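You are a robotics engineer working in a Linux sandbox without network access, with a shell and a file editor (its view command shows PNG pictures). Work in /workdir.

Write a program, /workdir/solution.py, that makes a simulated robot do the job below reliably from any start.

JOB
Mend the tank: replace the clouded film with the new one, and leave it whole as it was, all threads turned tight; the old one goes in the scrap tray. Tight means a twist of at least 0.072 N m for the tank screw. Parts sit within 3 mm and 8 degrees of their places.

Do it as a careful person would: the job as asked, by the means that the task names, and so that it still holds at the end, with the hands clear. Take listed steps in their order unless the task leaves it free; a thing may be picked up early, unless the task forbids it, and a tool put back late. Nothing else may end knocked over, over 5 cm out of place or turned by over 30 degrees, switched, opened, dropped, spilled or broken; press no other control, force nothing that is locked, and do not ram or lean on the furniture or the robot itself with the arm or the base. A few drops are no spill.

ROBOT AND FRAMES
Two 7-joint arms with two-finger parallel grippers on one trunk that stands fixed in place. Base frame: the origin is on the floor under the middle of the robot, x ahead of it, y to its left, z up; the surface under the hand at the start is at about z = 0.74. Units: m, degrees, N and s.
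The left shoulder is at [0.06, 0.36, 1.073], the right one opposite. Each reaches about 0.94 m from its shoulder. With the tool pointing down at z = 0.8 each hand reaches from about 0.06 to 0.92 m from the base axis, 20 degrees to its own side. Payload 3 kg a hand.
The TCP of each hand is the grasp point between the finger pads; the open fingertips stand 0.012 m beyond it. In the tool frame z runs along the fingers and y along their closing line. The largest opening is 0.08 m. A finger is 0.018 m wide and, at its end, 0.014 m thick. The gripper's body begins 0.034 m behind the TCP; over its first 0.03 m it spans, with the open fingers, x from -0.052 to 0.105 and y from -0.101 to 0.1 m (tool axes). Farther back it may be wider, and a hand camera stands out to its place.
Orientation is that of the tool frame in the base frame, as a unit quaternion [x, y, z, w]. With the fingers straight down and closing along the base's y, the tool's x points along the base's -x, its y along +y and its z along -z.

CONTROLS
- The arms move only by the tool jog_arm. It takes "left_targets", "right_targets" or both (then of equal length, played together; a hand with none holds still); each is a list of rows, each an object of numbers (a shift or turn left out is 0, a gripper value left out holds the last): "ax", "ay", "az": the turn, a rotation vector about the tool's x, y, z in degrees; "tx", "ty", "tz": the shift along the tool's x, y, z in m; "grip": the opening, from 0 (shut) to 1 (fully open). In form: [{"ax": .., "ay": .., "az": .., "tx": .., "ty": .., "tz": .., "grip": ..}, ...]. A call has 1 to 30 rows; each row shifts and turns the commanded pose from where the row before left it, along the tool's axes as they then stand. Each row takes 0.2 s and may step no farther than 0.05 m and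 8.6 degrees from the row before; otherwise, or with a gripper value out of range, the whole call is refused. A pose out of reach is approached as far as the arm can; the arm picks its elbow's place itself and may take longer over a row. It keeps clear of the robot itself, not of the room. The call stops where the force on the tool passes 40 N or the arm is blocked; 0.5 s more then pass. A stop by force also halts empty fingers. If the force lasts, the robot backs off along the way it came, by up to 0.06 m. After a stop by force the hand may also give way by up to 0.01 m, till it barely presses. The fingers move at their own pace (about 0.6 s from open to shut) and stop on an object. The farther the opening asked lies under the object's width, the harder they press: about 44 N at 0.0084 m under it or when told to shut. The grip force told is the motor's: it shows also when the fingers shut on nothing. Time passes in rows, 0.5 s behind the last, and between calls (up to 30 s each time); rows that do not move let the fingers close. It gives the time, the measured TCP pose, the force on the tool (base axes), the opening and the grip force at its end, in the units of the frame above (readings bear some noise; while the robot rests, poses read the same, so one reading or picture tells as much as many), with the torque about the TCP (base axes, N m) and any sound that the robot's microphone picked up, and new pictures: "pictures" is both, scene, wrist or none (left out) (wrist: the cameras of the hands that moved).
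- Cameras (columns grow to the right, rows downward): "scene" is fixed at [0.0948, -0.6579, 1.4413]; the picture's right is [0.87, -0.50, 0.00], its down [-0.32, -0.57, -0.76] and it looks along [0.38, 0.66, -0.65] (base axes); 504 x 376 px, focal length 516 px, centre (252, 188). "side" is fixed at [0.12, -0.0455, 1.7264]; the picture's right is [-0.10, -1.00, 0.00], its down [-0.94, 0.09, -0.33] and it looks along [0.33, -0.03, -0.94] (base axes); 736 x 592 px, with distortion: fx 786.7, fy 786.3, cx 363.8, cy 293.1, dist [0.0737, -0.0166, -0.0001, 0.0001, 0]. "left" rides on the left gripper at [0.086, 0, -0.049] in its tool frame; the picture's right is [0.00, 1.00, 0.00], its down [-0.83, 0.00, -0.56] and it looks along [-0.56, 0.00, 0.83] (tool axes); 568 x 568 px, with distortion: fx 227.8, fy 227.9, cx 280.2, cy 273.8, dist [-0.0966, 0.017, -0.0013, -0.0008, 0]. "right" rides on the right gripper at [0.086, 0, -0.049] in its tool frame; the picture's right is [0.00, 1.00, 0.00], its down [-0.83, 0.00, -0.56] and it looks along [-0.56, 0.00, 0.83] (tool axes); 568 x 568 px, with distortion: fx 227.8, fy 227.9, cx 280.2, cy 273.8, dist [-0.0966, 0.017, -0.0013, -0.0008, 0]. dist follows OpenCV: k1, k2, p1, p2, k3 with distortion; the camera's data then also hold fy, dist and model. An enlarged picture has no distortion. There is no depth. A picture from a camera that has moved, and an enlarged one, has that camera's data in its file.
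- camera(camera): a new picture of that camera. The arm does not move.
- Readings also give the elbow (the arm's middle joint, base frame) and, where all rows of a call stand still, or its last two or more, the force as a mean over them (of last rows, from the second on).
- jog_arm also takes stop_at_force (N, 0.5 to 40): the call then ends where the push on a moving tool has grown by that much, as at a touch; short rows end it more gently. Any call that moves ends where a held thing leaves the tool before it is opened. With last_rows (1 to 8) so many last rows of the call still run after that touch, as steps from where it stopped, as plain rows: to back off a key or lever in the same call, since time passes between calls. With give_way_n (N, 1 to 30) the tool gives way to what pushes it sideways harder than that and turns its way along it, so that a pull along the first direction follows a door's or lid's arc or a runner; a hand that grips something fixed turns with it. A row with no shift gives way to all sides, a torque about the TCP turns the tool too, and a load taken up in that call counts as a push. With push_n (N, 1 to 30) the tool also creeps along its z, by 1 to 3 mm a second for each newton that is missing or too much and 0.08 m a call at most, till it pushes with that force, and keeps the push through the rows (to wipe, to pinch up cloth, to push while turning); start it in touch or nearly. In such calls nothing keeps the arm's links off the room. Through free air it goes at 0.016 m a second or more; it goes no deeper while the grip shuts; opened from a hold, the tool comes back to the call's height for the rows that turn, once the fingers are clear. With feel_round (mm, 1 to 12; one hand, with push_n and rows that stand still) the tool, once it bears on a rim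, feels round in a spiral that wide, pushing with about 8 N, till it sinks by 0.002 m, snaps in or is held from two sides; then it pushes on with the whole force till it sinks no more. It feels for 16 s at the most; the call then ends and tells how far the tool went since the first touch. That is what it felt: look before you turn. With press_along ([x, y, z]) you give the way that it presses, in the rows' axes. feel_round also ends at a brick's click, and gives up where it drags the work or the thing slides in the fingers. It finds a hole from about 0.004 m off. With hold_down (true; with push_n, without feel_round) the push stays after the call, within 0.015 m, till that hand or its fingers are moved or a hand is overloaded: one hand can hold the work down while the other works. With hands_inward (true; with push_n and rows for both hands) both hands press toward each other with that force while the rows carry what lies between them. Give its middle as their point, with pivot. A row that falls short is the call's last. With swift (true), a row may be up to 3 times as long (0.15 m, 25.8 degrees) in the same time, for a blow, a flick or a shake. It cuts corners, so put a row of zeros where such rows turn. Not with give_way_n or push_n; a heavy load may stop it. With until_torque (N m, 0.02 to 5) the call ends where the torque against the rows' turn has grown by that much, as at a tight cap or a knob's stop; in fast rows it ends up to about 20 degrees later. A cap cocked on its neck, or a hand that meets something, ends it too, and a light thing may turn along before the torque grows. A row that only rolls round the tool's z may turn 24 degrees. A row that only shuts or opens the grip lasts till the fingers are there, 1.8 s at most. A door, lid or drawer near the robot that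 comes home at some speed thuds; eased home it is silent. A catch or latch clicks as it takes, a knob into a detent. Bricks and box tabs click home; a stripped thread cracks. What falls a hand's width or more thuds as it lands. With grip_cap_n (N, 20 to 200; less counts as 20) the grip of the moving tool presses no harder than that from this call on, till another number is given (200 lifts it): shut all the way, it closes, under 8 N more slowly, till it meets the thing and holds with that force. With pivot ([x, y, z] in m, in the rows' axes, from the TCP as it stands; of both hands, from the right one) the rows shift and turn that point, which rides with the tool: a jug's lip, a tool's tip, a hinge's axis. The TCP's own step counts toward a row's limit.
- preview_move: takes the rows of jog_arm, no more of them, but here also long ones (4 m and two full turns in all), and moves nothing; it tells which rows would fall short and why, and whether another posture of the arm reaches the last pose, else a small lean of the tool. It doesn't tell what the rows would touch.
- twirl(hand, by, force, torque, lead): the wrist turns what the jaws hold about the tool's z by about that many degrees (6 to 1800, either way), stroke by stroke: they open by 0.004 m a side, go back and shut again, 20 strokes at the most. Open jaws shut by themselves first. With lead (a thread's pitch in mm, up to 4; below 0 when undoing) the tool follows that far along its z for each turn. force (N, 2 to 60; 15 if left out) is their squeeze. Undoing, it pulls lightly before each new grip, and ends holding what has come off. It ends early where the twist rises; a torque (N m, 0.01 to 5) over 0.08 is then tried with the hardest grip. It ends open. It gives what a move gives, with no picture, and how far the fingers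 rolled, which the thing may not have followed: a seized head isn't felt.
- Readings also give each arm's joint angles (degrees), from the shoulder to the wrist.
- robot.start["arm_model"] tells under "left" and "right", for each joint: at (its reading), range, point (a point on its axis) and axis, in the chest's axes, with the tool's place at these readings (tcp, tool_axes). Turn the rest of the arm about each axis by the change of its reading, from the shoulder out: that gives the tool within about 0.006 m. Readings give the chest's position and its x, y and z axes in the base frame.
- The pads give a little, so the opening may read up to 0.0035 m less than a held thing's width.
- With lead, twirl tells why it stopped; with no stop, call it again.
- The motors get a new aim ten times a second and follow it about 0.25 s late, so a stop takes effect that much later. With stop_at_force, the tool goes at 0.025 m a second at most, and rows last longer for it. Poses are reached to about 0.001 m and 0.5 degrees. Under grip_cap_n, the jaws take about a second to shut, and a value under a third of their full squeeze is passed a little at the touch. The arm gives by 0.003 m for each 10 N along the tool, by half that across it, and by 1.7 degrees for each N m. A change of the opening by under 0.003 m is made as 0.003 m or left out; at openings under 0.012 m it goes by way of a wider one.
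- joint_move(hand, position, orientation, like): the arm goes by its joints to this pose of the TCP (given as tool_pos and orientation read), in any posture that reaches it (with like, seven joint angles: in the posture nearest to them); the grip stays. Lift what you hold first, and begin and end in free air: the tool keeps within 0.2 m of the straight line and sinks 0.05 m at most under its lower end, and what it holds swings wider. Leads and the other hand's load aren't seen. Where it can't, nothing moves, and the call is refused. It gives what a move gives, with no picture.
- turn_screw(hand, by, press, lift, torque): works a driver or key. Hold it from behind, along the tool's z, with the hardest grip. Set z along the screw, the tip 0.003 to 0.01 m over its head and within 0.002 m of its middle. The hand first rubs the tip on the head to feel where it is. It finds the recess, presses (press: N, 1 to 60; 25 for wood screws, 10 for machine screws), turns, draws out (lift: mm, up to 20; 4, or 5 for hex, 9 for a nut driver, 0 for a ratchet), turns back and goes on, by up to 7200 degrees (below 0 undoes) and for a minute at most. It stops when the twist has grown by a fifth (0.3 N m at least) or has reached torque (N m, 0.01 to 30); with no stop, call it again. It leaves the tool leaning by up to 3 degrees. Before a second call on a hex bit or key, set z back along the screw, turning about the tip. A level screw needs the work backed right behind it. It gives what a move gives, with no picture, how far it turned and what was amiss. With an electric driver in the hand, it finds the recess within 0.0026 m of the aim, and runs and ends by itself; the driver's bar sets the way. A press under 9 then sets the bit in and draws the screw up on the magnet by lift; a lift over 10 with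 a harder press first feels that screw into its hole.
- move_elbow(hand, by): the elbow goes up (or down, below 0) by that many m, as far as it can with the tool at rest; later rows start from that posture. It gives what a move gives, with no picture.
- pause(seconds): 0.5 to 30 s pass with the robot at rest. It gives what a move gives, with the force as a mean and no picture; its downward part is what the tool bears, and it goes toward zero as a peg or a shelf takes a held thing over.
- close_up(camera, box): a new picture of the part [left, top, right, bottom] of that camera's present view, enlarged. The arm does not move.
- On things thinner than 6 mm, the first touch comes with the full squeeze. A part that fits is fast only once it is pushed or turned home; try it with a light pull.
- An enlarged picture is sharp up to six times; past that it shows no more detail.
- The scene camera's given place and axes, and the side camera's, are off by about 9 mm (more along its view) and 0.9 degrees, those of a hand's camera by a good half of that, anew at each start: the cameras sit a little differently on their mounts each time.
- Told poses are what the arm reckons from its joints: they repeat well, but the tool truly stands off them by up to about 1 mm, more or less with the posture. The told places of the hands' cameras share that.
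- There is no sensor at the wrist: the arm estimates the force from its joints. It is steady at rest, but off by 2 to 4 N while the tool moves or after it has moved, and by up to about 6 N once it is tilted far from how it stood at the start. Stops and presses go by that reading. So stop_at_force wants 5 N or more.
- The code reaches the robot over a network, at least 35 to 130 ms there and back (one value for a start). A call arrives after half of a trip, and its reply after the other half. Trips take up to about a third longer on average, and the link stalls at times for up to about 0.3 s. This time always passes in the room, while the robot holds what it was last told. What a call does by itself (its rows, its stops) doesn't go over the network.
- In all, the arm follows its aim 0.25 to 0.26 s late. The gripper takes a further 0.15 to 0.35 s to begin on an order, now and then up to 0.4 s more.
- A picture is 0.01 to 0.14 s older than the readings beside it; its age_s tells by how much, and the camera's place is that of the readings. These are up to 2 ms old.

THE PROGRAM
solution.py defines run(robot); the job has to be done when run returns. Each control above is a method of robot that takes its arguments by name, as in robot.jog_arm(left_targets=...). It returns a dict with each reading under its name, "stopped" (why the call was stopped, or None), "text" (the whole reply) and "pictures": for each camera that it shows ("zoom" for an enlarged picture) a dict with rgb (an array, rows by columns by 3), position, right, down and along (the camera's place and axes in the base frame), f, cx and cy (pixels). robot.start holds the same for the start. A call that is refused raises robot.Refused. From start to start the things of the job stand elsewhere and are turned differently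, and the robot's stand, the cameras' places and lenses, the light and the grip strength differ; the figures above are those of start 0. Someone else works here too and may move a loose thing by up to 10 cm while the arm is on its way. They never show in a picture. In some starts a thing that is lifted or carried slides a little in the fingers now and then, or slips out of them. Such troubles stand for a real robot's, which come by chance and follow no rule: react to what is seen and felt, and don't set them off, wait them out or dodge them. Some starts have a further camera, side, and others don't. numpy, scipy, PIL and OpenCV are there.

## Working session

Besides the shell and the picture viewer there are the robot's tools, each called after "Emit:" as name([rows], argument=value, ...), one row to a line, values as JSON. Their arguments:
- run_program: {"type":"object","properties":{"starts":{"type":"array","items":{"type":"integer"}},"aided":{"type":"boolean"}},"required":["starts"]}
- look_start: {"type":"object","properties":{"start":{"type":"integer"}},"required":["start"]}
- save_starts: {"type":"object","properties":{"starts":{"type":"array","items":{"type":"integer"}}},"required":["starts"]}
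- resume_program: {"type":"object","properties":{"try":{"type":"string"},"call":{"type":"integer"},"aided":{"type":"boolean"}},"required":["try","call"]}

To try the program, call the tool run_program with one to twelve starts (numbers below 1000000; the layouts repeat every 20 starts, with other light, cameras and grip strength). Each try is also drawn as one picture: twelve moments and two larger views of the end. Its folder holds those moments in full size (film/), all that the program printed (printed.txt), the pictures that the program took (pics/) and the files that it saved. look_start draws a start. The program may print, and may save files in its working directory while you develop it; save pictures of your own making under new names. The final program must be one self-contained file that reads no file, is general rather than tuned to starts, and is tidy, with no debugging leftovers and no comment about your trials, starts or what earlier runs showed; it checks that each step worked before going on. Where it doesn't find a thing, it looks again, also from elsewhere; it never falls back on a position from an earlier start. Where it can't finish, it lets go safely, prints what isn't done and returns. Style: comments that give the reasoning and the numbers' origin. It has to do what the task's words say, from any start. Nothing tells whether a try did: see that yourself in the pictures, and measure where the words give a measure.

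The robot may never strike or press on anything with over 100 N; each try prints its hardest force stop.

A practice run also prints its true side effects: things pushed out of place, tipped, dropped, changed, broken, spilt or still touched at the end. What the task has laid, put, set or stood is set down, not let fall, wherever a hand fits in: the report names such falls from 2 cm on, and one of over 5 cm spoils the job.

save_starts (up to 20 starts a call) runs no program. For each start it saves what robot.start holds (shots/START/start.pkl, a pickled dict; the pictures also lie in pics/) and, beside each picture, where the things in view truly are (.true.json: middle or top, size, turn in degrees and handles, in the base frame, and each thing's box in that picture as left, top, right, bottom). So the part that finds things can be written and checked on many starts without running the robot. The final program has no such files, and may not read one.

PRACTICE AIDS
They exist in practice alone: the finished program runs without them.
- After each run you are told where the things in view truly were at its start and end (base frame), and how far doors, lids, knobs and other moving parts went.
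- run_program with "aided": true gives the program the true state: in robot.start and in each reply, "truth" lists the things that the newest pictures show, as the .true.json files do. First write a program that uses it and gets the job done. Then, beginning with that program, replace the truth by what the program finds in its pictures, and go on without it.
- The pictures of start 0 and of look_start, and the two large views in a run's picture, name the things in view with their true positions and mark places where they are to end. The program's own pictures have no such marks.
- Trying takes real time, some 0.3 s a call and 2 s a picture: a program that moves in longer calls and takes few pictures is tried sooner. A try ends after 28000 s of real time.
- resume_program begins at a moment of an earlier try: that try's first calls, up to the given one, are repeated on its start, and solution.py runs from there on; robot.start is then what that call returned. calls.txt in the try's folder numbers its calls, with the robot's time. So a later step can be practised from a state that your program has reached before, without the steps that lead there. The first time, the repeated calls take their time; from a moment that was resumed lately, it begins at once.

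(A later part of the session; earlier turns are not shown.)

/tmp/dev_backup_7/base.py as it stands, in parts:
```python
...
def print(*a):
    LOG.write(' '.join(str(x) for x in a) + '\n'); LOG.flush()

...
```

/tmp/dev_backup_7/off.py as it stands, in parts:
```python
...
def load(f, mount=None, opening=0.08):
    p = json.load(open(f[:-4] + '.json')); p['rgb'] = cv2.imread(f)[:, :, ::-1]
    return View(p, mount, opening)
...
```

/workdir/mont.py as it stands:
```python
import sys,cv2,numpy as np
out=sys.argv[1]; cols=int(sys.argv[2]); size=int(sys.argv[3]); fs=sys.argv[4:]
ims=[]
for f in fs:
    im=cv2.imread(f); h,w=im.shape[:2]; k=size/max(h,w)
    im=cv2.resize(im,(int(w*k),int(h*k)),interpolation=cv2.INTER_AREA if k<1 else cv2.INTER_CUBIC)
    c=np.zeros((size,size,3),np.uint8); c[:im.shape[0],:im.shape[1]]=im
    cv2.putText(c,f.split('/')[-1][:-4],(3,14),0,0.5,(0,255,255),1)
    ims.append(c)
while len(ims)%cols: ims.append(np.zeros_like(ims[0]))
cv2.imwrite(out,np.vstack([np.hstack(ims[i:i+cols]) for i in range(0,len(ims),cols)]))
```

View /workdir/v/a.png

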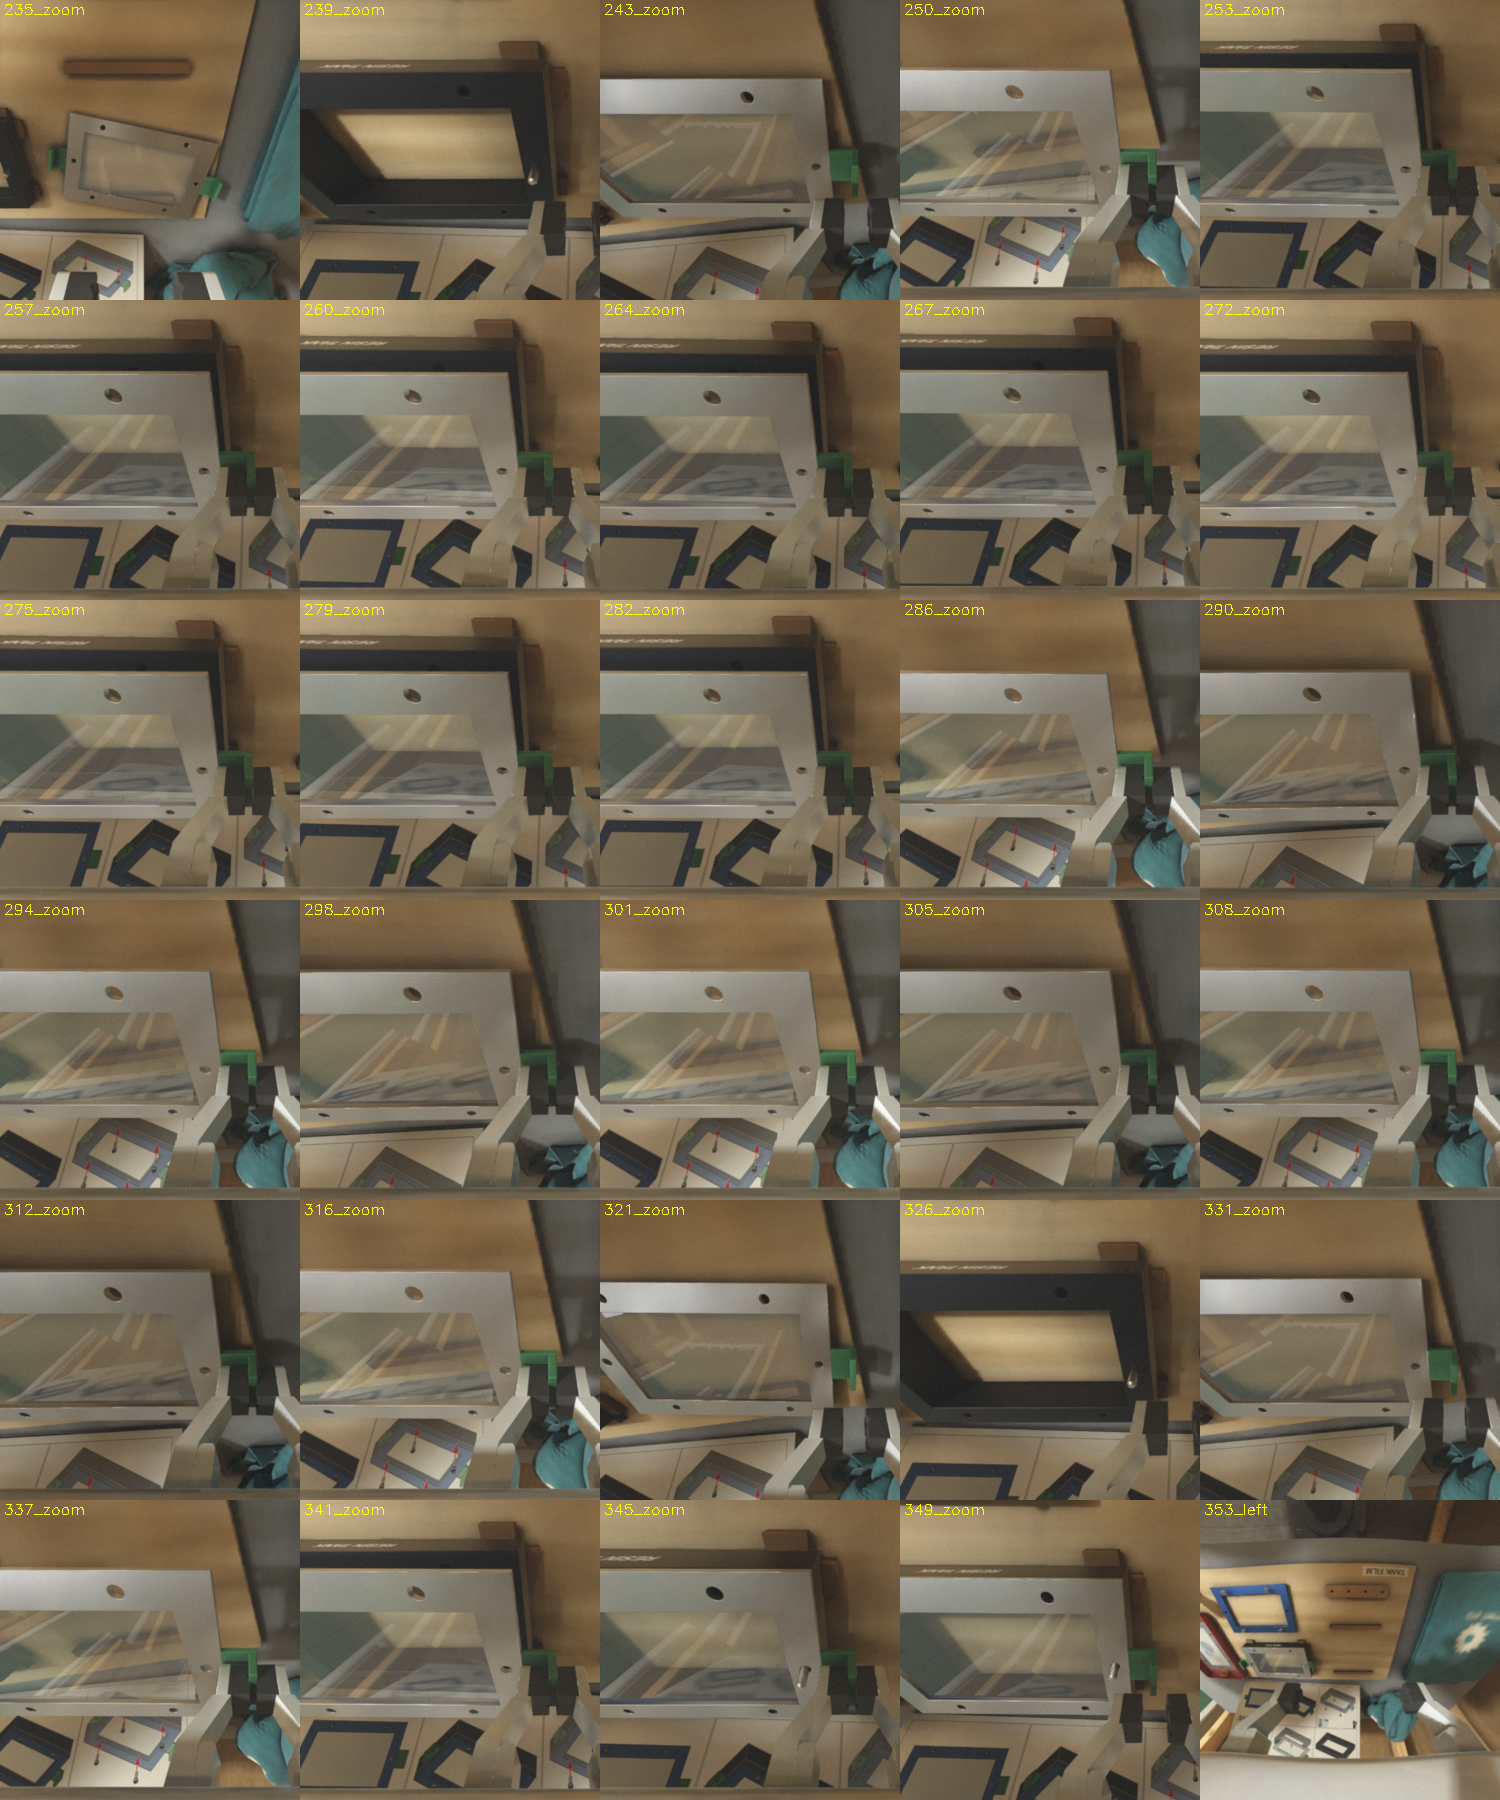

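```bash
cd /workdir && for s in $(seq 100 111); do echo -n "$s twirls: $(grep -c twirl runs/043_start$s/calls.txt); "; done; echo; python - <<'PY'
import json,glob,os,numpy as np
for s in (109,100):
    print(s)
    out=[]
    for f in sorted(glob.glob(f'/workdir/runs/043_start{s}/pics/*.json')):
        if 'true' in f: continue
        n=int(os.path.basename(f)[:3])
        if (s==109 and 225<n<480) or (s==100 and 270<n<560):
            d=json.load(open(f)); out.append('%d%s:%s'%(n,os.path.basename(f)[4],','.join('%d'%(x*1000) for x in d['position'])))
    print(' '.join(out))
PY
```

```text
100 twirls: 4; 101 twirls: 4; 102 twirls: 4; 103 twirls: 4; 104 twirls: 4; 105 twirls: 4; 106 twirls: 4; 107 twirls: 4; 108 twirls: 4; 109 twirls: 4; 110 twirls: 4; 111 twirls: 4; 
109
226z:515,241,836 229z:515,240,830 235z:515,241,848 238z:422,140,848 240z:422,140,848 245r:513,-71,1018 247z:513,-71,1018 252r:627,114,862 258r:625,116,860 261r:607,-101,861 265r:608,-103,817 269r:608,-103,840 273r:511,-101,1019 275z:511,-101,1019 279l:493,348,1019 281z:493,348,1019 285z:713,232,865 290z:397,241,850 296z:396,241,863 300z:519,333,874 302z:519,333,874 308z:517,337,893 312l:421,320,1019 314z:421,320,1019 318z:715,231,866 322z:489,360,844 328z:489,361,857 332z:713,231,863 336z:715,231,841 340z:715,231,865 344l:393,326,1019 346z:393,326,1019 349z:429,477,850 351z:429,477,850 354z:420,239,848 356z:420,239,848 365z:429,478,838 368z:429,478,831 373z:429,477,850 376z:429,444,850 378z:429,444,850 381z:516,141,848 383z:516,141,848 392z:429,444,839 395z:432,446,831 400z:429,445,850 403z:429,411,851 405z:429,411,851 408z:515,242,848 410z:515,242,848 418z:428,410,839 421z:426,411,832 427z:428,410,851 430z:429,376,850 432z:429,376,850 435z:421,140,849 437z:421,140,849 445z:429,376,839 448z:432,376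,831 453z:429,377,850 456z:581,213,867 461z:435,191,837 467z:435,191,861 470z:582,213,861 474z:582,213,841 478z:582,213,865
100
272z:330,276,849 276z:324,42,847 278z:324,42,847 289z:331,276,850 291z:331,276,850 294z:324,42,847 296z:323,42,847 301z:260,192,919 304z:244,168,918 307z:345,253,919 310z:440,148,918 313z:315,109,920 329z:330,277,849 331z:330,277,849 334z:323,42,847 336z:323,42,847 341z:298,-57,919 344z:465,-59,919 347z:366,-147,919 356z:332,277,839 366z:330,276,850 368z:330,276,850 371z:323,42,847 373z:323,42,847 378z:299,-57,919 381z:384,28,918 384z:457,-80,920 392z:331,276,838 398z:331,276,838 401z:332,269,841 406z:331,277,850 409z:330,242,850 411z:330,242,850 414z:417,-58,848 416z:417,-58,848 424z:331,243,836 429z:325,241,836 432z:325,243,825 438z:331,242,849 441z:330,208,850 443z:330,208,850 446z:418,42,848 448z:418,42,848 456z:330,208,838 459z:325,207,831 464z:331,209,849 467z:330,174,850 470z:330,174,850 473z:324,-57,848 475z:324,-57,848 486z:330,175,849 488z:330,175,849 491z:324,-58,846 493z:324,-58,846 497z:259,89,918 500z:267,149,919 503z:398,164,919 512z:330,174,838 517z:331,174,836 520z:331,171,833 525z:331,174,849 528z:483,12,866 533z:338,-6,837 539z:339,-6,862 542z:485,12,860 546z:485,12,840 550z:485,12,864 553z:470,61,876 555z:470,61,876 558z:330,275,850
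```

```bash
cd /workdir && A=runs/043_start109/pics; B=runs/043_start100/pics; python mont.py v/a.png 6 250 $A/285_zoom.png $A/290_zoom.png $A/296_zoom.png $A/300_zoom.png $A/302_zoom.png $A/308_zoom.png $A/314_zoom.png $A/322_zoom.png $A/340_zoom.png $B/278_zoom.png $B/291_zoom.png $B/296_zoom.png $B/301_zoom.png $B/307_zoom.png $B/313_zoom.png $B/341_zoom.png $B/356_zoom.png $B/378_zoom.png $B/392_zoom.png $B/406_zoom.png $B/493_zoom.png $B/497_zoom.png $B/503_zoom.png $B/525_zoom.png; python - <<'PY'
import json,glob,os
for s,lo in ((109,478),(102,0),(111,0)):
    out=[]
    for f in sorted(glob.glob(f'/workdir/runs/043_start{s}/pics/*.json')):
        if 'true' in f: continue
        n=int(os.path.basename(f)[:3]); d=json.load(open(f))
        if n>lo and abs(d['position'][2]-0.919)<0.004: out.append(os.path.basename(f)[:-5])
    print(s,out)
PY
```

```text
109 ['538_zoom', '541_zoom', '544_zoom']
102 ['360_zoom', '363_zoom', '366_zoom']
111 ['550_zoom', '553_zoom', '556_zoom']
```

View /workdir/v/a.png

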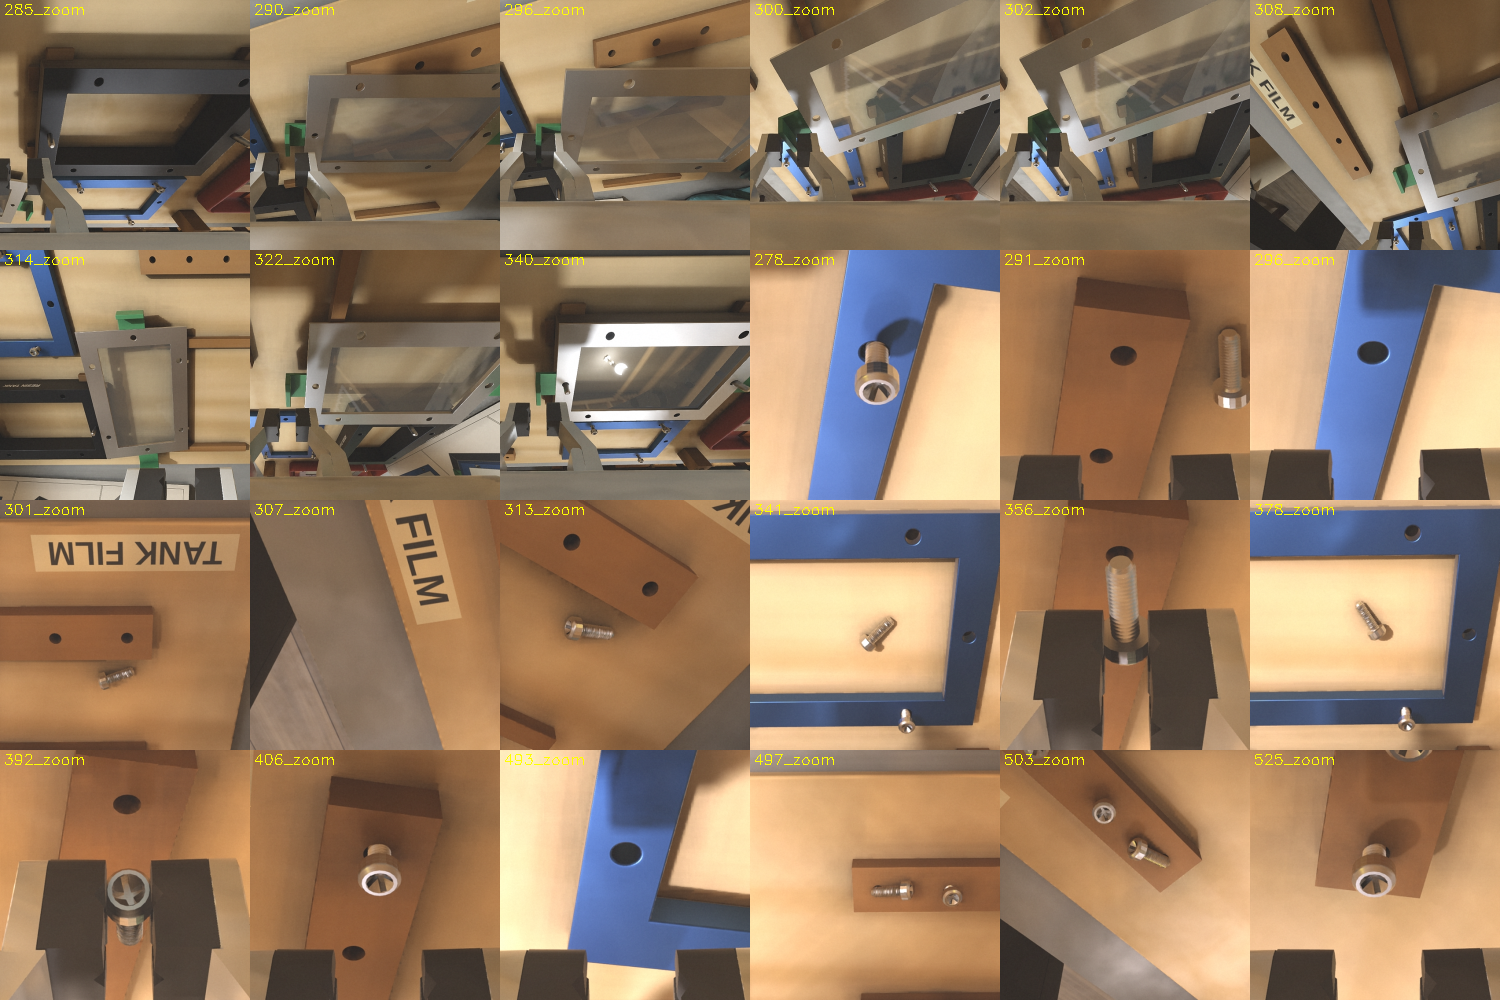

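Emit:
run_program(starts=[112,113,114,115,116,117,118,119,126,129,140,142], aided=false)

```text
start 112: the program ran to its end; ended at 1327 s after 644 calls; force stops 0; side effects: none; picture: runs/044_start112/film.png
truly, at the start (base frame, m): film middle [0.551, 0.373, 0.766], turned -15.0 degrees; blue clamp ring middle [0.58, 0.125, 0.782], turned -90.0 degrees; tank screw middle [0.533, 0.175, 0.78], turned -90.0 degrees; tank screw middle [0.533, 0.075, 0.78], turned -90.0 degrees; tank screw middle [0.627, 0.175, 0.78], turned -90.0 degrees; tank screw middle [0.627, 0.075, 0.78], turned -90.0 degrees; clouded film middle [0.58, 0.125, 0.783], turned -90.0 degrees; scrap tray top [0.55, -0.105, 0.753], turned 90.0 degrees; stubby screwdriver middle [0.385, -0.042, 0.797], turned 95.0 degrees; scrap tray middle [0.55, -0.105, 0.76], turned -90.0 degrees; resin tank body middle [0.58, 0.125, 0.769], turned -90.0 degrees; resin tank parts board middle [0.51, 0.125, 0.759], turned -90.0 degrees; resin tank leaflet middle [0.813, 0.126, 0.873], turned -87.0 degrees
truly, at the end (base frame, m): film middle [0.578, 0.121, 0.783], turned -90.0 degrees; blue clamp ring middle [0.578, 0.121, 0.782], turned -90.0 degrees; tank screw middle [0.532, 0.171, 0.78], turned 113.0 degrees; tank screw middle [0.531, 0.071, 0.78], turned -162.0 degrees; tank screw middle [0.626, 0.171, 0.78], turned -149.0 degrees; tank screw middle [0.625, 0.071, 0.78], turned 31.0 degrees; clouded film middle [0.547, -0.108, 0.761], turned 0.0 degrees; scrap tray top [0.549, -0.108, 0.753], turned 90.0 degrees; stubby screwdriver middle [0.384, -0.044, 0.797], turned 95.0 degrees; folded teal t-shirt middle [0.527, 0.641, 0.769], turned -89.0 degrees; folded teal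 t-shirt middle [0.544, 0.646, 0.749], turned -91.0 degrees; scrap tray middle [0.549, -0.108, 0.76], turned -90.0 degrees
a screw is no longer held by its head; trying again
The tank is mended.

start 113: the program ran to its end; ended at 1212 s after 610 calls; force stops 0; side effects: none; picture: runs/044_start113/film.png
truly, at the start (base frame, m): film middle [0.526, 0.358, 0.766], turned -167.0 degrees; blue clamp ring middle [0.58, 0.125, 0.782], turned -90.0 degrees; tank screw middle [0.533, 0.175, 0.78], turned -90.0 degrees; tank screw middle [0.533, 0.075, 0.78], turned -90.0 degrees; tank screw middle [0.627, 0.175, 0.78], turned -90.0 degrees; tank screw middle [0.627, 0.075, 0.78], turned -90.0 degrees; clouded film middle [0.58, 0.125, 0.783], turned -90.0 degrees; scrap tray top [0.55, -0.105, 0.753], turned 90.0 degrees; stubby screwdriver middle [0.385, -0.042, 0.797], turned 95.0 degrees; scrap tray middle [0.55, -0.105, 0.76], turned -90.0 degrees; folded teal t-shirt middle [0.527, 0.641, 0.769], turned -89.0 degrees; folded teal t-shirt middle [0.544, 0.646, 0.749], turned -91.0 degrees; resin tank parts board middle [0.51, 0.125, 0.759], turned -90.0 degrees; resin tank body middle [0.58, 0.125, 0.769], turned -90.0 degrees; teal work t-shirt middle [0.849, 0.515, 0.781], its own corners (two of the hem, then the upper outer ends) [[0.893, 0.651, 0.742], [0.867, 0.515, 0.741], [0.772, 0.601, 0.743], [0.928, 0.585, 0.741]], the middle of its top edge [0.84, 0.376, 0.749], 13% lying open
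truly, at the end (base frame, m): film middle [0.582, 0.12, 0.783], turned 90.0 degrees; blue clamp ring middle [0.582, 0.12, 0.782], turned -90.0 degrees; tank screw middle [0.535, 0.171, 0.78], turned -110.0 degrees; tank screw middle [0.535, 0.071, 0.78], turned -144.0 degrees; tank screw middle [0.629, 0.171, 0.78], turned -98.0 degrees; tank screw middle [0.629, 0.071, 0.78], turned -95.0 degrees; clouded film middle [0.549, -0.108, 0.761], turned 0.0 degrees; scrap tray top [0.551, -0.108, 0.753], turned 90.0 degrees; stubby screwdriver middle [0.386, -0.045, 0.797], turned 95.0 degrees; folded teal t-shirt middle [0.527, 0.641, 0.769], turned -89.0 degrees; scrap tray middle [0.551, -0.108, 0.76], turned -90.0 degrees
The tank is mended.

start 114: the program ran to its end; ended at 1282 s after 649 calls; force stops 0; side effects: none; picture: runs/044_start114/film.png
truly, at the start (base frame, m): film middle [0.528, 0.225, 0.766], turned 14.0 degrees; blue clamp ring middle [0.63, 0.025, 0.782], turned -90.0 degrees; tank screw middle [0.583, 0.075, 0.78], turned -90.0 degrees; tank screw middle [0.583, -0.025, 0.78], turned -90.0 degrees; tank screw middle [0.677, 0.075, 0.78], turned -90.0 degrees; tank screw middle [0.677, -0.025, 0.78], turned -90.0 degrees; clouded film middle [0.63, 0.025, 0.783], turned -90.0 degrees; scrap tray top [0.6, -0.205, 0.753], turned 90.0 degrees; scrap tray middle [0.6, -0.205, 0.76], turned -90.0 degrees; stubby screwdriver middle [0.435, -0.142, 0.797], turned 95.0 degrees; resin tank parts board middle [0.56, 0.025, 0.759], turned -90.0 degrees; resin tank body middle [0.63, 0.025, 0.769], turned -90.0 degrees; resin tank leaflet middle [0.845, 0.012, 0.873], turned -88.0 degrees; folded teal t-shirt middle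 [0.576, 0.541, 0.769], turned -89.0 degrees
truly, at the end (base frame, m): film middle [0.631, 0.026, 0.783], turned -90.0 degrees; blue clamp ring middle [0.631, 0.025, 0.782], turned -90.0 degrees; tank screw middle [0.584, 0.075, 0.78], turned -95.0 degrees; tank screw middle [0.584, -0.025, 0.78], turned -98.0 degrees; tank screw middle [0.678, 0.075, 0.78], turned -149.0 degrees; tank screw middle [0.678, -0.025, 0.78], turned -73.0 degrees; clouded film middle [0.599, -0.205, 0.761], turned 0.0 degrees; scrap tray top [0.601, -0.205, 0.753], turned 90.0 degrees; stubby screwdriver middle [0.436, -0.142, 0.797], turned 95.0 degrees; folded teal t-shirt middle [0.576, 0.541, 0.769], turned -89.0 degrees; folded teal t-shirt middle [0.593, 0.546, 0.749], turned -91.0 degrees; scrap tray middle [0.601, -0.205, 0.76], turned -90.0 degrees
The tank is mended.

start 115: the program ran to its end; ended at 1740 s after 911 calls; force stops 0; side effects: none; picture: runs/044_start115/film.png
truly, at the start (base frame, m): film middle [0.52, 0.17, 0.761], turned -92.0 degrees; blue clamp ring middle [0.53, -0.025, 0.782], turned -90.0 degrees; tank screw middle [0.483, 0.025, 0.78], turned -90.0 degrees; tank screw middle [0.483, -0.075, 0.78], turned -90.0 degrees; tank screw middle [0.577, 0.025, 0.78], turned -90.0 degrees; tank screw middle [0.577, -0.075, 0.78], turned -90.0 degrees; clouded film middle [0.53, -0.025, 0.783], turned -90.0 degrees; scrap tray top [0.5, -0.255, 0.753], turned 90.0 degrees; teal work t-shirt middle [0.799, 0.365, 0.781], its own corners (two of the hem, then the upper outer ends) [[0.843, 0.501, 0.742], [0.817, 0.365, 0.741], [0.722, 0.451, 0.743], [0.878, 0.435, 0.741]], the middle of its top edge [0.79, 0.226, 0.749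], 13% lying open; scrap tray middle [0.5, -0.255, 0.76], turned -90.0 degrees; resin tank leaflet middle [0.748, -0.001, 0.873], turned -88.0 degrees; folded teal t-shirt middle [0.477, 0.491, 0.769], turned -89.0 degrees; resin tank body middle [0.53, -0.025, 0.769], turned -90.0 degrees; folded teal t-shirt middle [0.494, 0.496, 0.749], turned -91.0 degrees; stubby screwdriver middle [0.335, -0.192, 0.797], turned 95.0 degrees; resin tank parts board middle [0.46, -0.025, 0.759], turned -90.0 degrees
truly, at the end (base frame, m): film middle [0.526, -0.033, 0.783], turned -90.0 degrees; blue clamp ring middle [0.526, -0.033, 0.782], turned -90.0 degrees; tank screw middle [0.479, 0.017, 0.78], turned -29.0 degrees; tank screw middle [0.479, -0.083, 0.78], turned 0.0 degrees; tank screw middle [0.573, 0.017, 0.78], turned 103.0 degrees; tank screw middle [0.573, -0.083, 0.78], turned 37.0 degrees; clouded film middle [0.496, -0.259, 0.761], turned 0.0 degrees; scrap tray top [0.498, -0.259, 0.753], turned 90.0 degrees; folded teal t-shirt middle [0.477, 0.491, 0.769], turned -89.0 degrees; stubby screwdriver middle [0.331, -0.197, 0.797], turned 94.0 degrees; folded teal t-shirt middle [0.494, 0.496, 0.749], turned -91.0 degrees; scrap tray middle [0.498, -0.259, 0.76], turned -90.0 degrees
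a screw does not go down; trying again
a screw does not go down; trying again
a screw does not go down; trying again
a screw does not go down; trying again
The tank is mended.

start 116: the program ran to its end; ended at 1541 s after 835 calls; force stops 0; side effects: none; picture: runs/044_start116/film.png
truly, at the start (base frame, m): film middle [0.491, 0.134, 0.765], turned -44.0 degrees; blue clamp ring middle [0.58, -0.075, 0.782], turned -90.0 degrees; tank screw middle [0.533, -0.025, 0.78], turned -90.0 degrees; tank screw middle [0.533, -0.125, 0.78], turned -90.0 degrees; tank screw middle [0.627, -0.025, 0.78], turned -90.0 degrees; tank screw middle [0.627, -0.125, 0.78], turned -90.0 degrees; clouded film middle [0.58, -0.075, 0.783], turned -90.0 degrees; scrap tray top [0.55, -0.305, 0.753], turned 90.0 degrees; scrap tray middle [0.55, -0.305, 0.76], turned -90.0 degrees; stubby screwdriver middle [0.385, -0.242, 0.797], turned 95.0 degrees; folded teal t-shirt middle [0.527, 0.441, 0.769], turned -89.0 degrees; resin tank body middle [0.58, -0.075, 0.769], turned -90.0 degrees; folded teal t-shirt middle [0.544, 0.446, 0.749], turned -91.0 degrees; teal work t-shirt middle [0.849, 0.315, 0.781], its own corners (two of the hem, then the upper outer ends) [[0.893, 0.451, 0.742], [0.867, 0.315, 0.741], [0.772, 0.401, 0.743], [0.928, 0.385, 0.741]], the middle of its top edge [0.84, 0.176, 0.749], 13% lying open; resin tank parts board middle [0.51, -0.075, 0.759], turned -90.0 degrees; resin tank leaflet middle [0.806, -0.083, 0.873], turned -94.0 degrees
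truly, at the end (base frame, m): film middle [0.577, -0.076, 0.783], turned -90.0 degrees; blue clamp ring middle [0.577, -0.076, 0.782], turned -90.0 degrees; tank screw middle [0.531, -0.026, 0.78], turned 64.0 degrees; tank screw middle [0.53, -0.126, 0.78], turned -117.0 degrees; tank screw middle [0.625, -0.026, 0.78], turned -65.0 degrees; tank screw middle [0.624, -0.126, 0.78], turned -104.0 degrees; clouded film middle [0.545, -0.306, 0.761], turned 0.0 degrees; scrap tray top [0.548, -0.306, 0.753], turned 90.0 degrees; stubby screwdriver middle [0.383, -0.243, 0.797], turned 95.0 degrees; folded teal t-shirt middle [0.527, 0.441, 0.769], turned -89.0 degrees; folded teal t-shirt middle [0.544, 0.446, 0.749], turned -91.0 degrees; scrap tray middle [0.548, -0.306, 0.76], turned -90.0 degrees
a screw does not go down; trying again
The tank is mended.

start 117: the program ran to its end; ended at 1282 s after 613 calls; force stops 0; side effects: none; picture: runs/044_start117/film.png
truly, at the start (base frame, m): film middle [0.478, 0.198, 0.762], turned -93.0 degrees; blue clamp ring middle [0.53, -0.025, 0.782], turned -90.0 degrees; tank screw middle [0.483, 0.025, 0.78], turned -90.0 degrees; tank screw middle [0.483, -0.075, 0.78], turned -90.0 degrees; tank screw middle [0.577, 0.025, 0.78], turned -90.0 degrees; tank screw middle [0.577, -0.075, 0.78], turned -90.0 degrees; clouded film middle [0.53, -0.025, 0.783], turned -90.0 degrees; scrap tray top [0.5, -0.255, 0.753], turned 90.0 degrees; teal work t-shirt middle [0.799, 0.366, 0.781], its own corners (two of the hem, then the upper outer ends) [[0.843, 0.501, 0.742], [0.817, 0.365, 0.741], [0.722, 0.451, 0.743], [0.877, 0.435, 0.741]], the middle of its top edge [0.79, 0.226, 0.749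], 13% lying open; scrap tray middle [0.5, -0.255, 0.76], turned -90.0 degrees; stubby screwdriver middle [0.335, -0.192, 0.797], turned 95.0 degrees; resin tank leaflet middle [0.762, -0.016, 0.873], turned -91.0 degrees; folded teal t-shirt middle [0.476, 0.491, 0.769], turned -89.0 degrees; folded teal t-shirt middle [0.493, 0.496, 0.749], turned -91.0 degrees; resin tank body middle [0.53, -0.025, 0.769], turned -90.0 degrees; resin tank parts board middle [0.46, -0.025, 0.759], turned -90.0 degrees
truly, at the end (base frame, m): film middle [0.529, -0.019, 0.783], turned -90.0 degrees; blue clamp ring middle [0.529, -0.019, 0.782], turned -90.0 degrees; tank screw middle [0.482, 0.031, 0.78], turned -52.0 degrees; tank screw middle [0.482, -0.069, 0.78], turned -150.0 degrees; tank screw middle [0.576, 0.031, 0.78], turned -147.0 degrees; tank screw middle [0.576, -0.069, 0.78], turned -93.0 degrees; clouded film middle [0.498, -0.25, 0.761], turned 0.0 degrees; scrap tray top [0.5, -0.25, 0.753], turned 90.0 degrees; folded teal t-shirt middle [0.476, 0.491, 0.769], turned -89.0 degrees; stubby screwdriver middle [0.335, -0.187, 0.797], turned 95.0 degrees; folded teal t-shirt middle [0.493, 0.496, 0.749], turned -91.0 degrees; scrap tray middle [0.5, -0.25, 0.76], turned -90.0 degrees
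The tank is mended.

start 118: the program ran to its end; ended at 1196 s after 602 calls; force stops 0; side effects: none; picture: runs/044_start118/film.png
truly, at the start (base frame, m): film middle [0.549, 0.224, 0.764], turned 107.0 degrees; blue clamp ring middle [0.53, 0.025, 0.782], turned -90.0 degrees; tank screw middle [0.483, 0.075, 0.78], turned -90.0 degrees; tank screw middle [0.483, -0.025, 0.78], turned -90.0 degrees; tank screw middle [0.577, 0.075, 0.78], turned -90.0 degrees; tank screw middle [0.577, -0.025, 0.78], turned -90.0 degrees; clouded film middle [0.53, 0.025, 0.783], turned -90.0 degrees; scrap tray top [0.5, -0.205, 0.753], turned 90.0 degrees; scrap tray middle [0.5, -0.205, 0.76], turned -90.0 degrees; stubby screwdriver middle [0.335, -0.142, 0.797], turned 95.0 degrees; teal work t-shirt middle [0.799, 0.415, 0.781], its own corners (two of the hem, then the upper outer ends) [[0.843, 0.551, 0.742], [0.817, 0.415, 0.741], [0.722, 0.501, 0.743], [0.878, 0.485, 0.741]], the middle of its top edge [0.79, 0.276, 0.749], 13% lying open; resin tank leaflet middle [0.759, 0.041, 0.873], turned -92.0 degrees; resin tank body middle [0.53, 0.025, 0.769], turned -90.0 degrees; resin tank parts board middle [0.46, 0.025, 0.759], turned -90.0 degrees; folded teal t-shirt middle [0.477, 0.541, 0.769], turned -89.0 degrees; folded teal t-shirt middle [0.494, 0.546, 0.749], turned -91.0 degrees
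truly, at the end (base frame, m): film middle [0.527, 0.027, 0.783], turned 90.0 degrees; blue clamp ring middle [0.527, 0.027, 0.782], turned -90.0 degrees; tank screw middle [0.48, 0.077, 0.78], turned -156.0 degrees; tank screw middle [0.48, -0.023, 0.78], turned -161.0 degrees; tank screw middle [0.574, 0.077, 0.78], turned -118.0 degrees; tank screw middle [0.574, -0.023, 0.78], turned -153.0 degrees; clouded film middle [0.497, -0.204, 0.761], turned 0.0 degrees; scrap tray top [0.499, -0.204, 0.753], turned 90.0 degrees; folded teal t-shirt middle [0.477, 0.541, 0.769], turned -89.0 degrees; stubby screwdriver middle [0.333, -0.141, 0.797], turned 95.0 degrees; folded teal t-shirt middle [0.494, 0.546, 0.749], turned -91.0 degrees; scrap tray middle [0.499, -0.204, 0.76], turned -90.0 degrees
The tank is mended.

start 119: the program ran to its end; ended at 1258 s after 597 calls; force stops 0; side effects: none; picture: runs/044_start119/film.png
truly, at the start (base frame, m): film middle [0.451, 0.202, 0.765], turned 173.0 degrees; blue clamp ring middle [0.53, 0.025, 0.782], turned -90.0 degrees; tank screw middle [0.483, 0.075, 0.78], turned -90.0 degrees; tank screw middle [0.483, -0.025, 0.78], turned -90.0 degrees; tank screw middle [0.577, 0.075, 0.78], turned -90.0 degrees; tank screw middle [0.577, -0.025, 0.78], turned -90.0 degrees; clouded film middle [0.53, 0.025, 0.783], turned -90.0 degrees; scrap tray top [0.5, -0.205, 0.753], turned 90.0 degrees; scrap tray middle [0.5, -0.205, 0.76], turned -90.0 degrees; stubby screwdriver middle [0.335, -0.142, 0.797], turned 95.0 degrees; resin tank body middle [0.53, 0.025, 0.769], turned -90.0 degrees; resin tank parts board middle [0.46, 0.025, 0.759], turned -90.0 degrees; resin tank leaflet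 middle [0.758, -0.015, 0.873], turned -90.0 degrees; folded teal t-shirt middle [0.477, 0.541, 0.769], turned -89.0 degrees; folded teal t-shirt middle [0.494, 0.546, 0.749], turned -91.0 degrees
truly, at the end (base frame, m): film middle [0.525, 0.033, 0.783], turned 90.0 degrees; blue clamp ring middle [0.525, 0.034, 0.782], turned -90.0 degrees; tank screw middle [0.478, 0.083, 0.78], turned -152.0 degrees; tank screw middle [0.478, -0.017, 0.78], turned -52.0 degrees; tank screw middle [0.572, 0.083, 0.78], turned -119.0 degrees; tank screw middle [0.572, -0.017, 0.78], turned 156.0 degrees; clouded film middle [0.496, -0.198, 0.761], turned 0.0 degrees; scrap tray top [0.498, -0.196, 0.753], turned 91.0 degrees; folded teal t-shirt middle [0.477, 0.541, 0.769], turned -89.0 degrees; folded teal t-shirt middle [0.494, 0.546, 0.749], turned -91.0 degrees; stubby screwdriver middle [0.33, -0.133, 0.797], turned 84.0 degrees; scrap tray middle [0.498, -0.196, 0.76], turned -89.0 degrees
The tank is mended.

start 126: the program ran to its end; ended at 1224 s after 622 calls; force stops 0; side effects: none; picture: runs/044_start126/film.png
truly, at the start (base frame, m): film middle [0.542, 0.152, 0.763], turned 78.0 degrees; blue clamp ring middle [0.53, -0.075, 0.782], turned -90.0 degrees; tank screw middle [0.483, -0.025, 0.78], turned -90.0 degrees; tank screw middle [0.483, -0.125, 0.78], turned -90.0 degrees; tank screw middle [0.577, -0.025, 0.78], turned -90.0 degrees; tank screw middle [0.577, -0.125, 0.78], turned -90.0 degrees; clouded film middle [0.53, -0.075, 0.783], turned -90.0 degrees; scrap tray top [0.5, -0.305, 0.753], turned 90.0 degrees; resin tank leaflet middle [0.748, -0.049, 0.873], turned -93.0 degrees; scrap tray middle [0.5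, -0.305, 0.76], turned -90.0 degrees; stubby screwdriver middle [0.335, -0.242, 0.797], turned 95.0 degrees; teal work t-shirt middle [0.799, 0.316, 0.781], its own corners (two of the hem, then the upper outer ends) [[0.843, 0.451, 0.742], [0.817, 0.315, 0.741], [0.722, 0.401, 0.743], [0.877, 0.385, 0.741]], the middle of its top edge [0.79, 0.176, 0.749], 13% lying open; resin tank body middle [0.53, -0.075, 0.769], turned -90.0 degrees; resin tank parts board middle [0.46, -0.075, 0.759], turned -90.0 degrees; folded teal t-shirt middle [0.476, 0.441, 0.769], turned -89.0 degrees; folded teal t-shirt middle [0.494, 0.446, 0.749], turned -91.0 degrees
truly, at the end (base frame, m): film middle [0.534, -0.076, 0.783], turned 90.0 degrees; blue clamp ring middle [0.534, -0.076, 0.782], turned -90.0 degrees; tank screw middle [0.487, -0.026, 0.78], turned -26.0 degrees; tank screw middle [0.486, -0.126, 0.78], turned -28.0 degrees; tank screw middle [0.581, -0.026, 0.78], turned -130.0 degrees; tank screw middle [0.58, -0.126, 0.78], turned -165.0 degrees; clouded film middle [0.5, -0.307, 0.761], turned 0.0 degrees; scrap tray top [0.502, -0.306, 0.753], turned 90.0 degrees; folded teal t-shirt middle [0.476, 0.441, 0.769], turned -89.0 degrees; stubby screwdriver middle [0.337, -0.242, 0.797], turned 95.0 degrees; folded teal t-shirt middle [0.494, 0.446, 0.749], turned -91.0 degrees; scrap tray middle [0.502, -0.306, 0.76], turned -90.0 degrees
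The tank is mended.

start 129: the program ran to its end; ended at 1204 s after 599 calls; force stops 0; side effects: none; picture: runs/044_start129/film.png
truly, at the start (base frame, m): film middle [0.507, 0.319, 0.766], turned 76.0 degrees; blue clamp ring middle [0.63, 0.125, 0.782], turned -90.0 degrees; tank screw middle [0.583, 0.175, 0.78], turned -90.0 degrees; tank screw middle [0.583, 0.075, 0.78], turned -90.0 degrees; tank screw middle [0.677, 0.175, 0.78], turned -90.0 degrees; tank screw middle [0.677, 0.075, 0.78], turned -90.0 degrees; clouded film middle [0.63, 0.125, 0.783], turned -90.0 degrees; scrap tray top [0.6, -0.105, 0.753], turned 90.0 degrees; stubby screwdriver middle [0.435, -0.042, 0.797], turned 95.0 degrees; resin tank parts board middle [0.56, 0.125, 0.759], turned -90.0 degrees; resin tank body middle [0.63, 0.125, 0.769], turned -90.0 degrees; scrap tray middle [0.6, -0.105, 0.76], turned -90.0 degrees; folded teal t-shirt middle [0.577, 0.641, 0.769], turned -89.0 degrees
truly, at the end (base frame, m): film middle [0.625, 0.121, 0.783], turned -90.0 degrees; blue clamp ring middle [0.625, 0.121, 0.782], turned -90.0 degrees; tank screw middle [0.578, 0.172, 0.78], turned -118.0 degrees; tank screw middle [0.578, 0.072, 0.78], turned 172.0 degrees; tank screw middle [0.672, 0.171, 0.78], turned -116.0 degrees; tank screw middle [0.672, 0.071, 0.78], turned -161.0 degrees; clouded film middle [0.593, -0.108, 0.761], turned 0.0 degrees; scrap tray top [0.597, -0.107, 0.753], turned 90.0 degrees; stubby screwdriver middle [0.43, -0.044, 0.797], turned 94.0 degrees; folded teal t-shirt middle [0.577, 0.641, 0.769], turned -89.0 degrees; folded teal t-shirt middle [0.594, 0.646, 0.749], turned -91.0 degrees; scrap tray middle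 [0.597, -0.107, 0.76], turned -90.0 degrees
The tank is mended.

start 140: the program ran to its end; ended at 1376 s after 879 calls; force stops 1, the hardest at 40 N; side effects: none; picture: runs/044_start140/film.png
truly, at the start (base frame, m): film middle [0.438, 0.14, 0.765], turned 82.0 degrees; blue clamp ring middle [0.53, -0.075, 0.782], turned -90.0 degrees; tank screw middle [0.483, -0.025, 0.78], turned -90.0 degrees; tank screw middle [0.483, -0.125, 0.78], turned -90.0 degrees; tank screw middle [0.577, -0.025, 0.78], turned -90.0 degrees; tank screw middle [0.577, -0.125, 0.78], turned -90.0 degrees; clouded film middle [0.53, -0.075, 0.783], turned -90.0 degrees; scrap tray top [0.5, -0.305, 0.753], turned 90.0 degrees; scrap tray middle [0.5, -0.305, 0.76], turned -90.0 degrees; stubby screwdriver middle [0.335, -0.242, 0.797], turned 95.0 degrees; resin tank body middle [0.53, -0.075, 0.769], turned -90.0 degrees; resin tank parts board middle [0.46, -0.075, 0.759], turned -90.0 degrees; resin tank leaflet middle [0.747, -0.097, 0.873], turned -92.0 degrees; folded teal t-shirt middle [0.476, 0.441, 0.769], turned -89.0 degrees
truly, at the end (base frame, m): film middle [0.532, -0.073, 0.783], turned -90.0 degrees; blue clamp ring middle [0.53, -0.072, 0.788], turned -91.0 degrees; tank screw middle [0.478, -0.018, 0.788], turned 109.0 degrees; tank screw middle [0.482, -0.122, 0.79], turned -7.0 degrees; tank screw middle [0.578, -0.023, 0.784], turned 71.0 degrees; tank screw middle [0.576, -0.122, 0.79], turned 43.0 degrees; clouded film middle [0.5, -0.306, 0.761], turned 0.0 degrees; scrap tray top [0.502, -0.304, 0.753], turned 90.0 degrees; folded teal t-shirt middle [0.476, 0.441, 0.769], turned -89.0 degrees; stubby screwdriver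 middle [0.338, -0.242, 0.797], turned 109.0 degrees; folded teal t-shirt middle [0.494, 0.446, 0.749], turned -91.0 degrees; scrap tray middle [0.502, -0.304, 0.76], turned -90.0 degrees
a screw did not stay in its hole; trying again
a screw is no longer held by its head; trying again
a screw is nowhere in sight; trying again
Stopped: a screw is nowhere in sight. Not done: put the screws back, drive the screws in, tighten the screws.

start 142: the program ran to its end; ended at 1446 s after 742 calls; force stops 0; side effects: none; picture: runs/044_start142/film.png
truly, at the start (base frame, m): film middle [0.421, 0.352, 0.766], turned 176.0 degrees; blue clamp ring middle [0.53, 0.125, 0.782], turned -90.0 degrees; tank screw middle [0.483, 0.175, 0.78], turned -90.0 degrees; tank screw middle [0.483, 0.075, 0.78], turned -90.0 degrees; tank screw middle [0.577, 0.175, 0.78], turned -90.0 degrees; tank screw middle [0.577, 0.075, 0.78], turned -90.0 degrees; clouded film middle [0.53, 0.125, 0.783], turned -90.0 degrees; scrap tray top [0.5, -0.105, 0.753], turned 90.0 degrees; stubby screwdriver middle [0.335, -0.042, 0.797], turned 95.0 degrees; scrap tray middle [0.5, -0.105, 0.76], turned -90.0 degrees; resin tank parts board middle [0.46, 0.125, 0.759], turned -90.0 degrees; resin tank body middle [0.53, 0.125, 0.769], turned -90.0 degrees; folded teal t-shirt middle [0.477, 0.641, 0.769], turned -89.0 degrees; folded teal t-shirt middle [0.494, 0.646, 0.749], turned -91.0 degrees; resin tank leaflet middle [0.747, 0.05, 0.873], turned -91.0 degrees; teal work t-shirt middle [0.799, 0.515, 0.781], its own corners (two of the hem, then the upper outer ends) [[0.843, 0.651, 0.742], [0.817, 0.515, 0.741], [0.722, 0.601, 0.743], [0.878, 0.585, 0.741]],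 the middle of its top edge [0.79, 0.376, 0.749], 13% lying open
truly, at the end (base frame, m): film middle [0.537, 0.113, 0.783], turned -91.0 degrees; blue clamp ring middle [0.537, 0.113, 0.782], turned -91.0 degrees; tank screw middle [0.49, 0.164, 0.78], turned -147.0 degrees; tank screw middle [0.489, 0.064, 0.78], turned 144.0 degrees; tank screw middle [0.584, 0.163, 0.78], turned -62.0 degrees; tank screw middle [0.583, 0.063, 0.78], turned 130.0 degrees; clouded film middle [0.503, -0.115, 0.761], turned 0.0 degrees; scrap tray top [0.505, -0.115, 0.753], turned 90.0 degrees; folded teal t-shirt middle [0.477, 0.641, 0.769], turned -89.0 degrees; stubby screwdriver middle [0.339, -0.051, 0.797], turned 94.0 degrees; folded teal t-shirt middle [0.494, 0.646, 0.749], turned -91.0 degrees; scrap tray middle [0.505, -0.115, 0.76], turned -90.0 degrees
the new film does not go down; putting it back
the left hand could not get to [0.53 0.23 0.82]; looking again
a screw is no longer held by its head; trying again
a screw lies badly in the fingers; trying again
The tank is mended.
```

```bash
cd /workdir && cp solution.py /tmp/final_v2.py && cat > dev/pics.py <<'PY'
import json,glob,os,sys
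run,lo,hi=sys.argv[1],int(sys.argv[2]),int(sys.argv[3])
out=[]
for f in sorted(glob.glob(f'/workdir/runs/{run}/pics/*.json'),key=lambda f:int(os.path.basename(f).split('_')[0])):
    if 'true' in f: continue
    n=int(os.path.basename(f).split('_')[0])
    if lo<=n<=hi:
        d=json.load(open(f)); out.append('%d%s:%s'%(n,os.path.basename(f).split('_')[1][0],','.join('%d'%(x*1000) for x in d['position'])))
print(' '.join(out))
PY
python dev/pics.py 044_start140 400 680
```

```text
402z:483,8,850 406z:484,8,860 410z:484,8,841 414z:484,8,866 417z:470,57,877 419z:470,57,877 422z:331,273,850 424z:331,273,850 432z:469,59,865 435z:466,57,860 442z:469,58,877 445l:562,-41,878 447z:562,-41,878 450z:330,239,851 452z:330,239,851 460z:565,-40,866 464z:554,-44,867 468z:555,-45,867 471z:555,-43,860 477z:562,-40,876 483l:564,-40,878 485z:564,-40,878 488z:333,240,851 490z:333,240,851 494z:464,-124,919 497z:464,-121,919 500z:565,-36,920 512l:563,-39,877 515l:445,-74,1019 517z:445,-74,1019 520l:560,-37,886 522z:560,-37,886 525z:330,242,850 527z:330,242,850 531z:465,-124,919 534z:465,-124,919 537z:464,-54,919 541z:464,-194,919 544z:421,-124,919 547z:464,-54,919 550z:464,-194,919 553z:421,-54,919 556z:422,-193,919 559z:465,15,920 562z:464,-197,919 566z:351,-124,919 569z:464,15,919 572z:421,15,919 575z:464,-197,919 578z:352,-53,918 581z:352,-193,919 584z:421,-197,919 587z:351,15,919 591z:352,-197,919 594z:464,85,919 597z:281,-124,919 600z:465,85,918 603z:421,85,919 606z:282,-54,920 609z:282,-194,919 612z:351,85,918 615z:281,16,919 618z:281,-197,919 622z:463,154,919 625z:244,-124,920 628z:464,154,919 631z:421,155,919 634z:245,-55,919 637z:245,-194,919 640z:281,85,919 643z:351,155,919 646z:244,15,919 649z:245,-197,919 653z:464,225,918 656z:281,154,917 659z:244,85,918 663z:464,225,918 666z:421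,225,919 669z:352,225,918 672z:245,155,919 675z:245,161,919 678z:345,245,919
```

```bash
cd /workdir && A=runs/044_start140/pics; python mont.py v/a.png 5 300 $A/442_zoom.png $A/445_left.png $A/447_zoom.png $A/460_zoom.png $A/464_zoom.png $A/468_zoom.png $A/471_zoom.png $A/477_zoom.png $A/485_zoom.png $A/494_zoom.png $A/497_zoom.png $A/500_zoom.png $A/512_left.png $A/517_zoom.png $A/522_zoom.png $A/531_zoom.png $A/534_zoom.png $A/537_zoom.png $A/544_zoom.png $A/553_zoom.png; awk '$1>=425 && $1<=490' runs/044_start140/calls.txt | tr '\n' ';'
```

```text
425 723.5 s jog_arm;426 724.9 s jog_arm;427 726.0 s pause;428 726.0 s close_up;429 727.5 s jog_arm;430 728.3 s jog_arm;431 729.0 s jog_arm;432 730.4 s jog_arm;433 731.4 s pause;434 731.5 s camera;435 732.6 s pause;436 732.6 s close_up;437 735.9 s jog_arm;438 736.9 s pause;439 737.0 s close_up;440 738.1 s pause;441 738.1 s close_up;442 740.0 s jog_arm;443 743.5 s jog_arm;444 744.5 s pause;445 744.5 s close_up;446 747.3 s jog_arm;447 748.3 s pause;448 748.4 s close_up;449 752.3 s jog_arm;450 753.4 s pause;451 753.4 s close_up;452 754.9 s jog_arm;453 756.2 s jog_arm;454 758.5 s jog_arm;455 759.7 s jog_arm;456 761.1 s jog_arm;457 762.7 s jog_arm;458 763.8 s jog_arm;459 764.5 s jog_arm;460 765.7 s jog_arm;461 766.8 s pause;462 766.8 s camera;463 770.6 s jog_arm;464 771.7 s pause;465 771.7 s camera;466 773.3 s pause;467 773.3 s close_up;468 776.7 s jog_arm;469 777.8 s pause;470 777.8 s camera;471 779.0 s pause;472 779.0 s close_up;473 782.3 s jog_arm;474 783.3 s pause;475 783.4 s close_up;476 784.5 s pause;477 784.5 s close_up;478 786.4 s jog_arm;479 790.5 s jog_arm;480 791.6 s pause;481 791.6 s close_up;482 795.2 s jog_arm;483 796.3 s pause;484 796.3 s close_up;485 799.3 s jog_arm;486 800.3 s pause;487 800.3 s close_up;488 802.1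 s jog_arm;489 803.2 s pause;490 803.2 s close_up;
```

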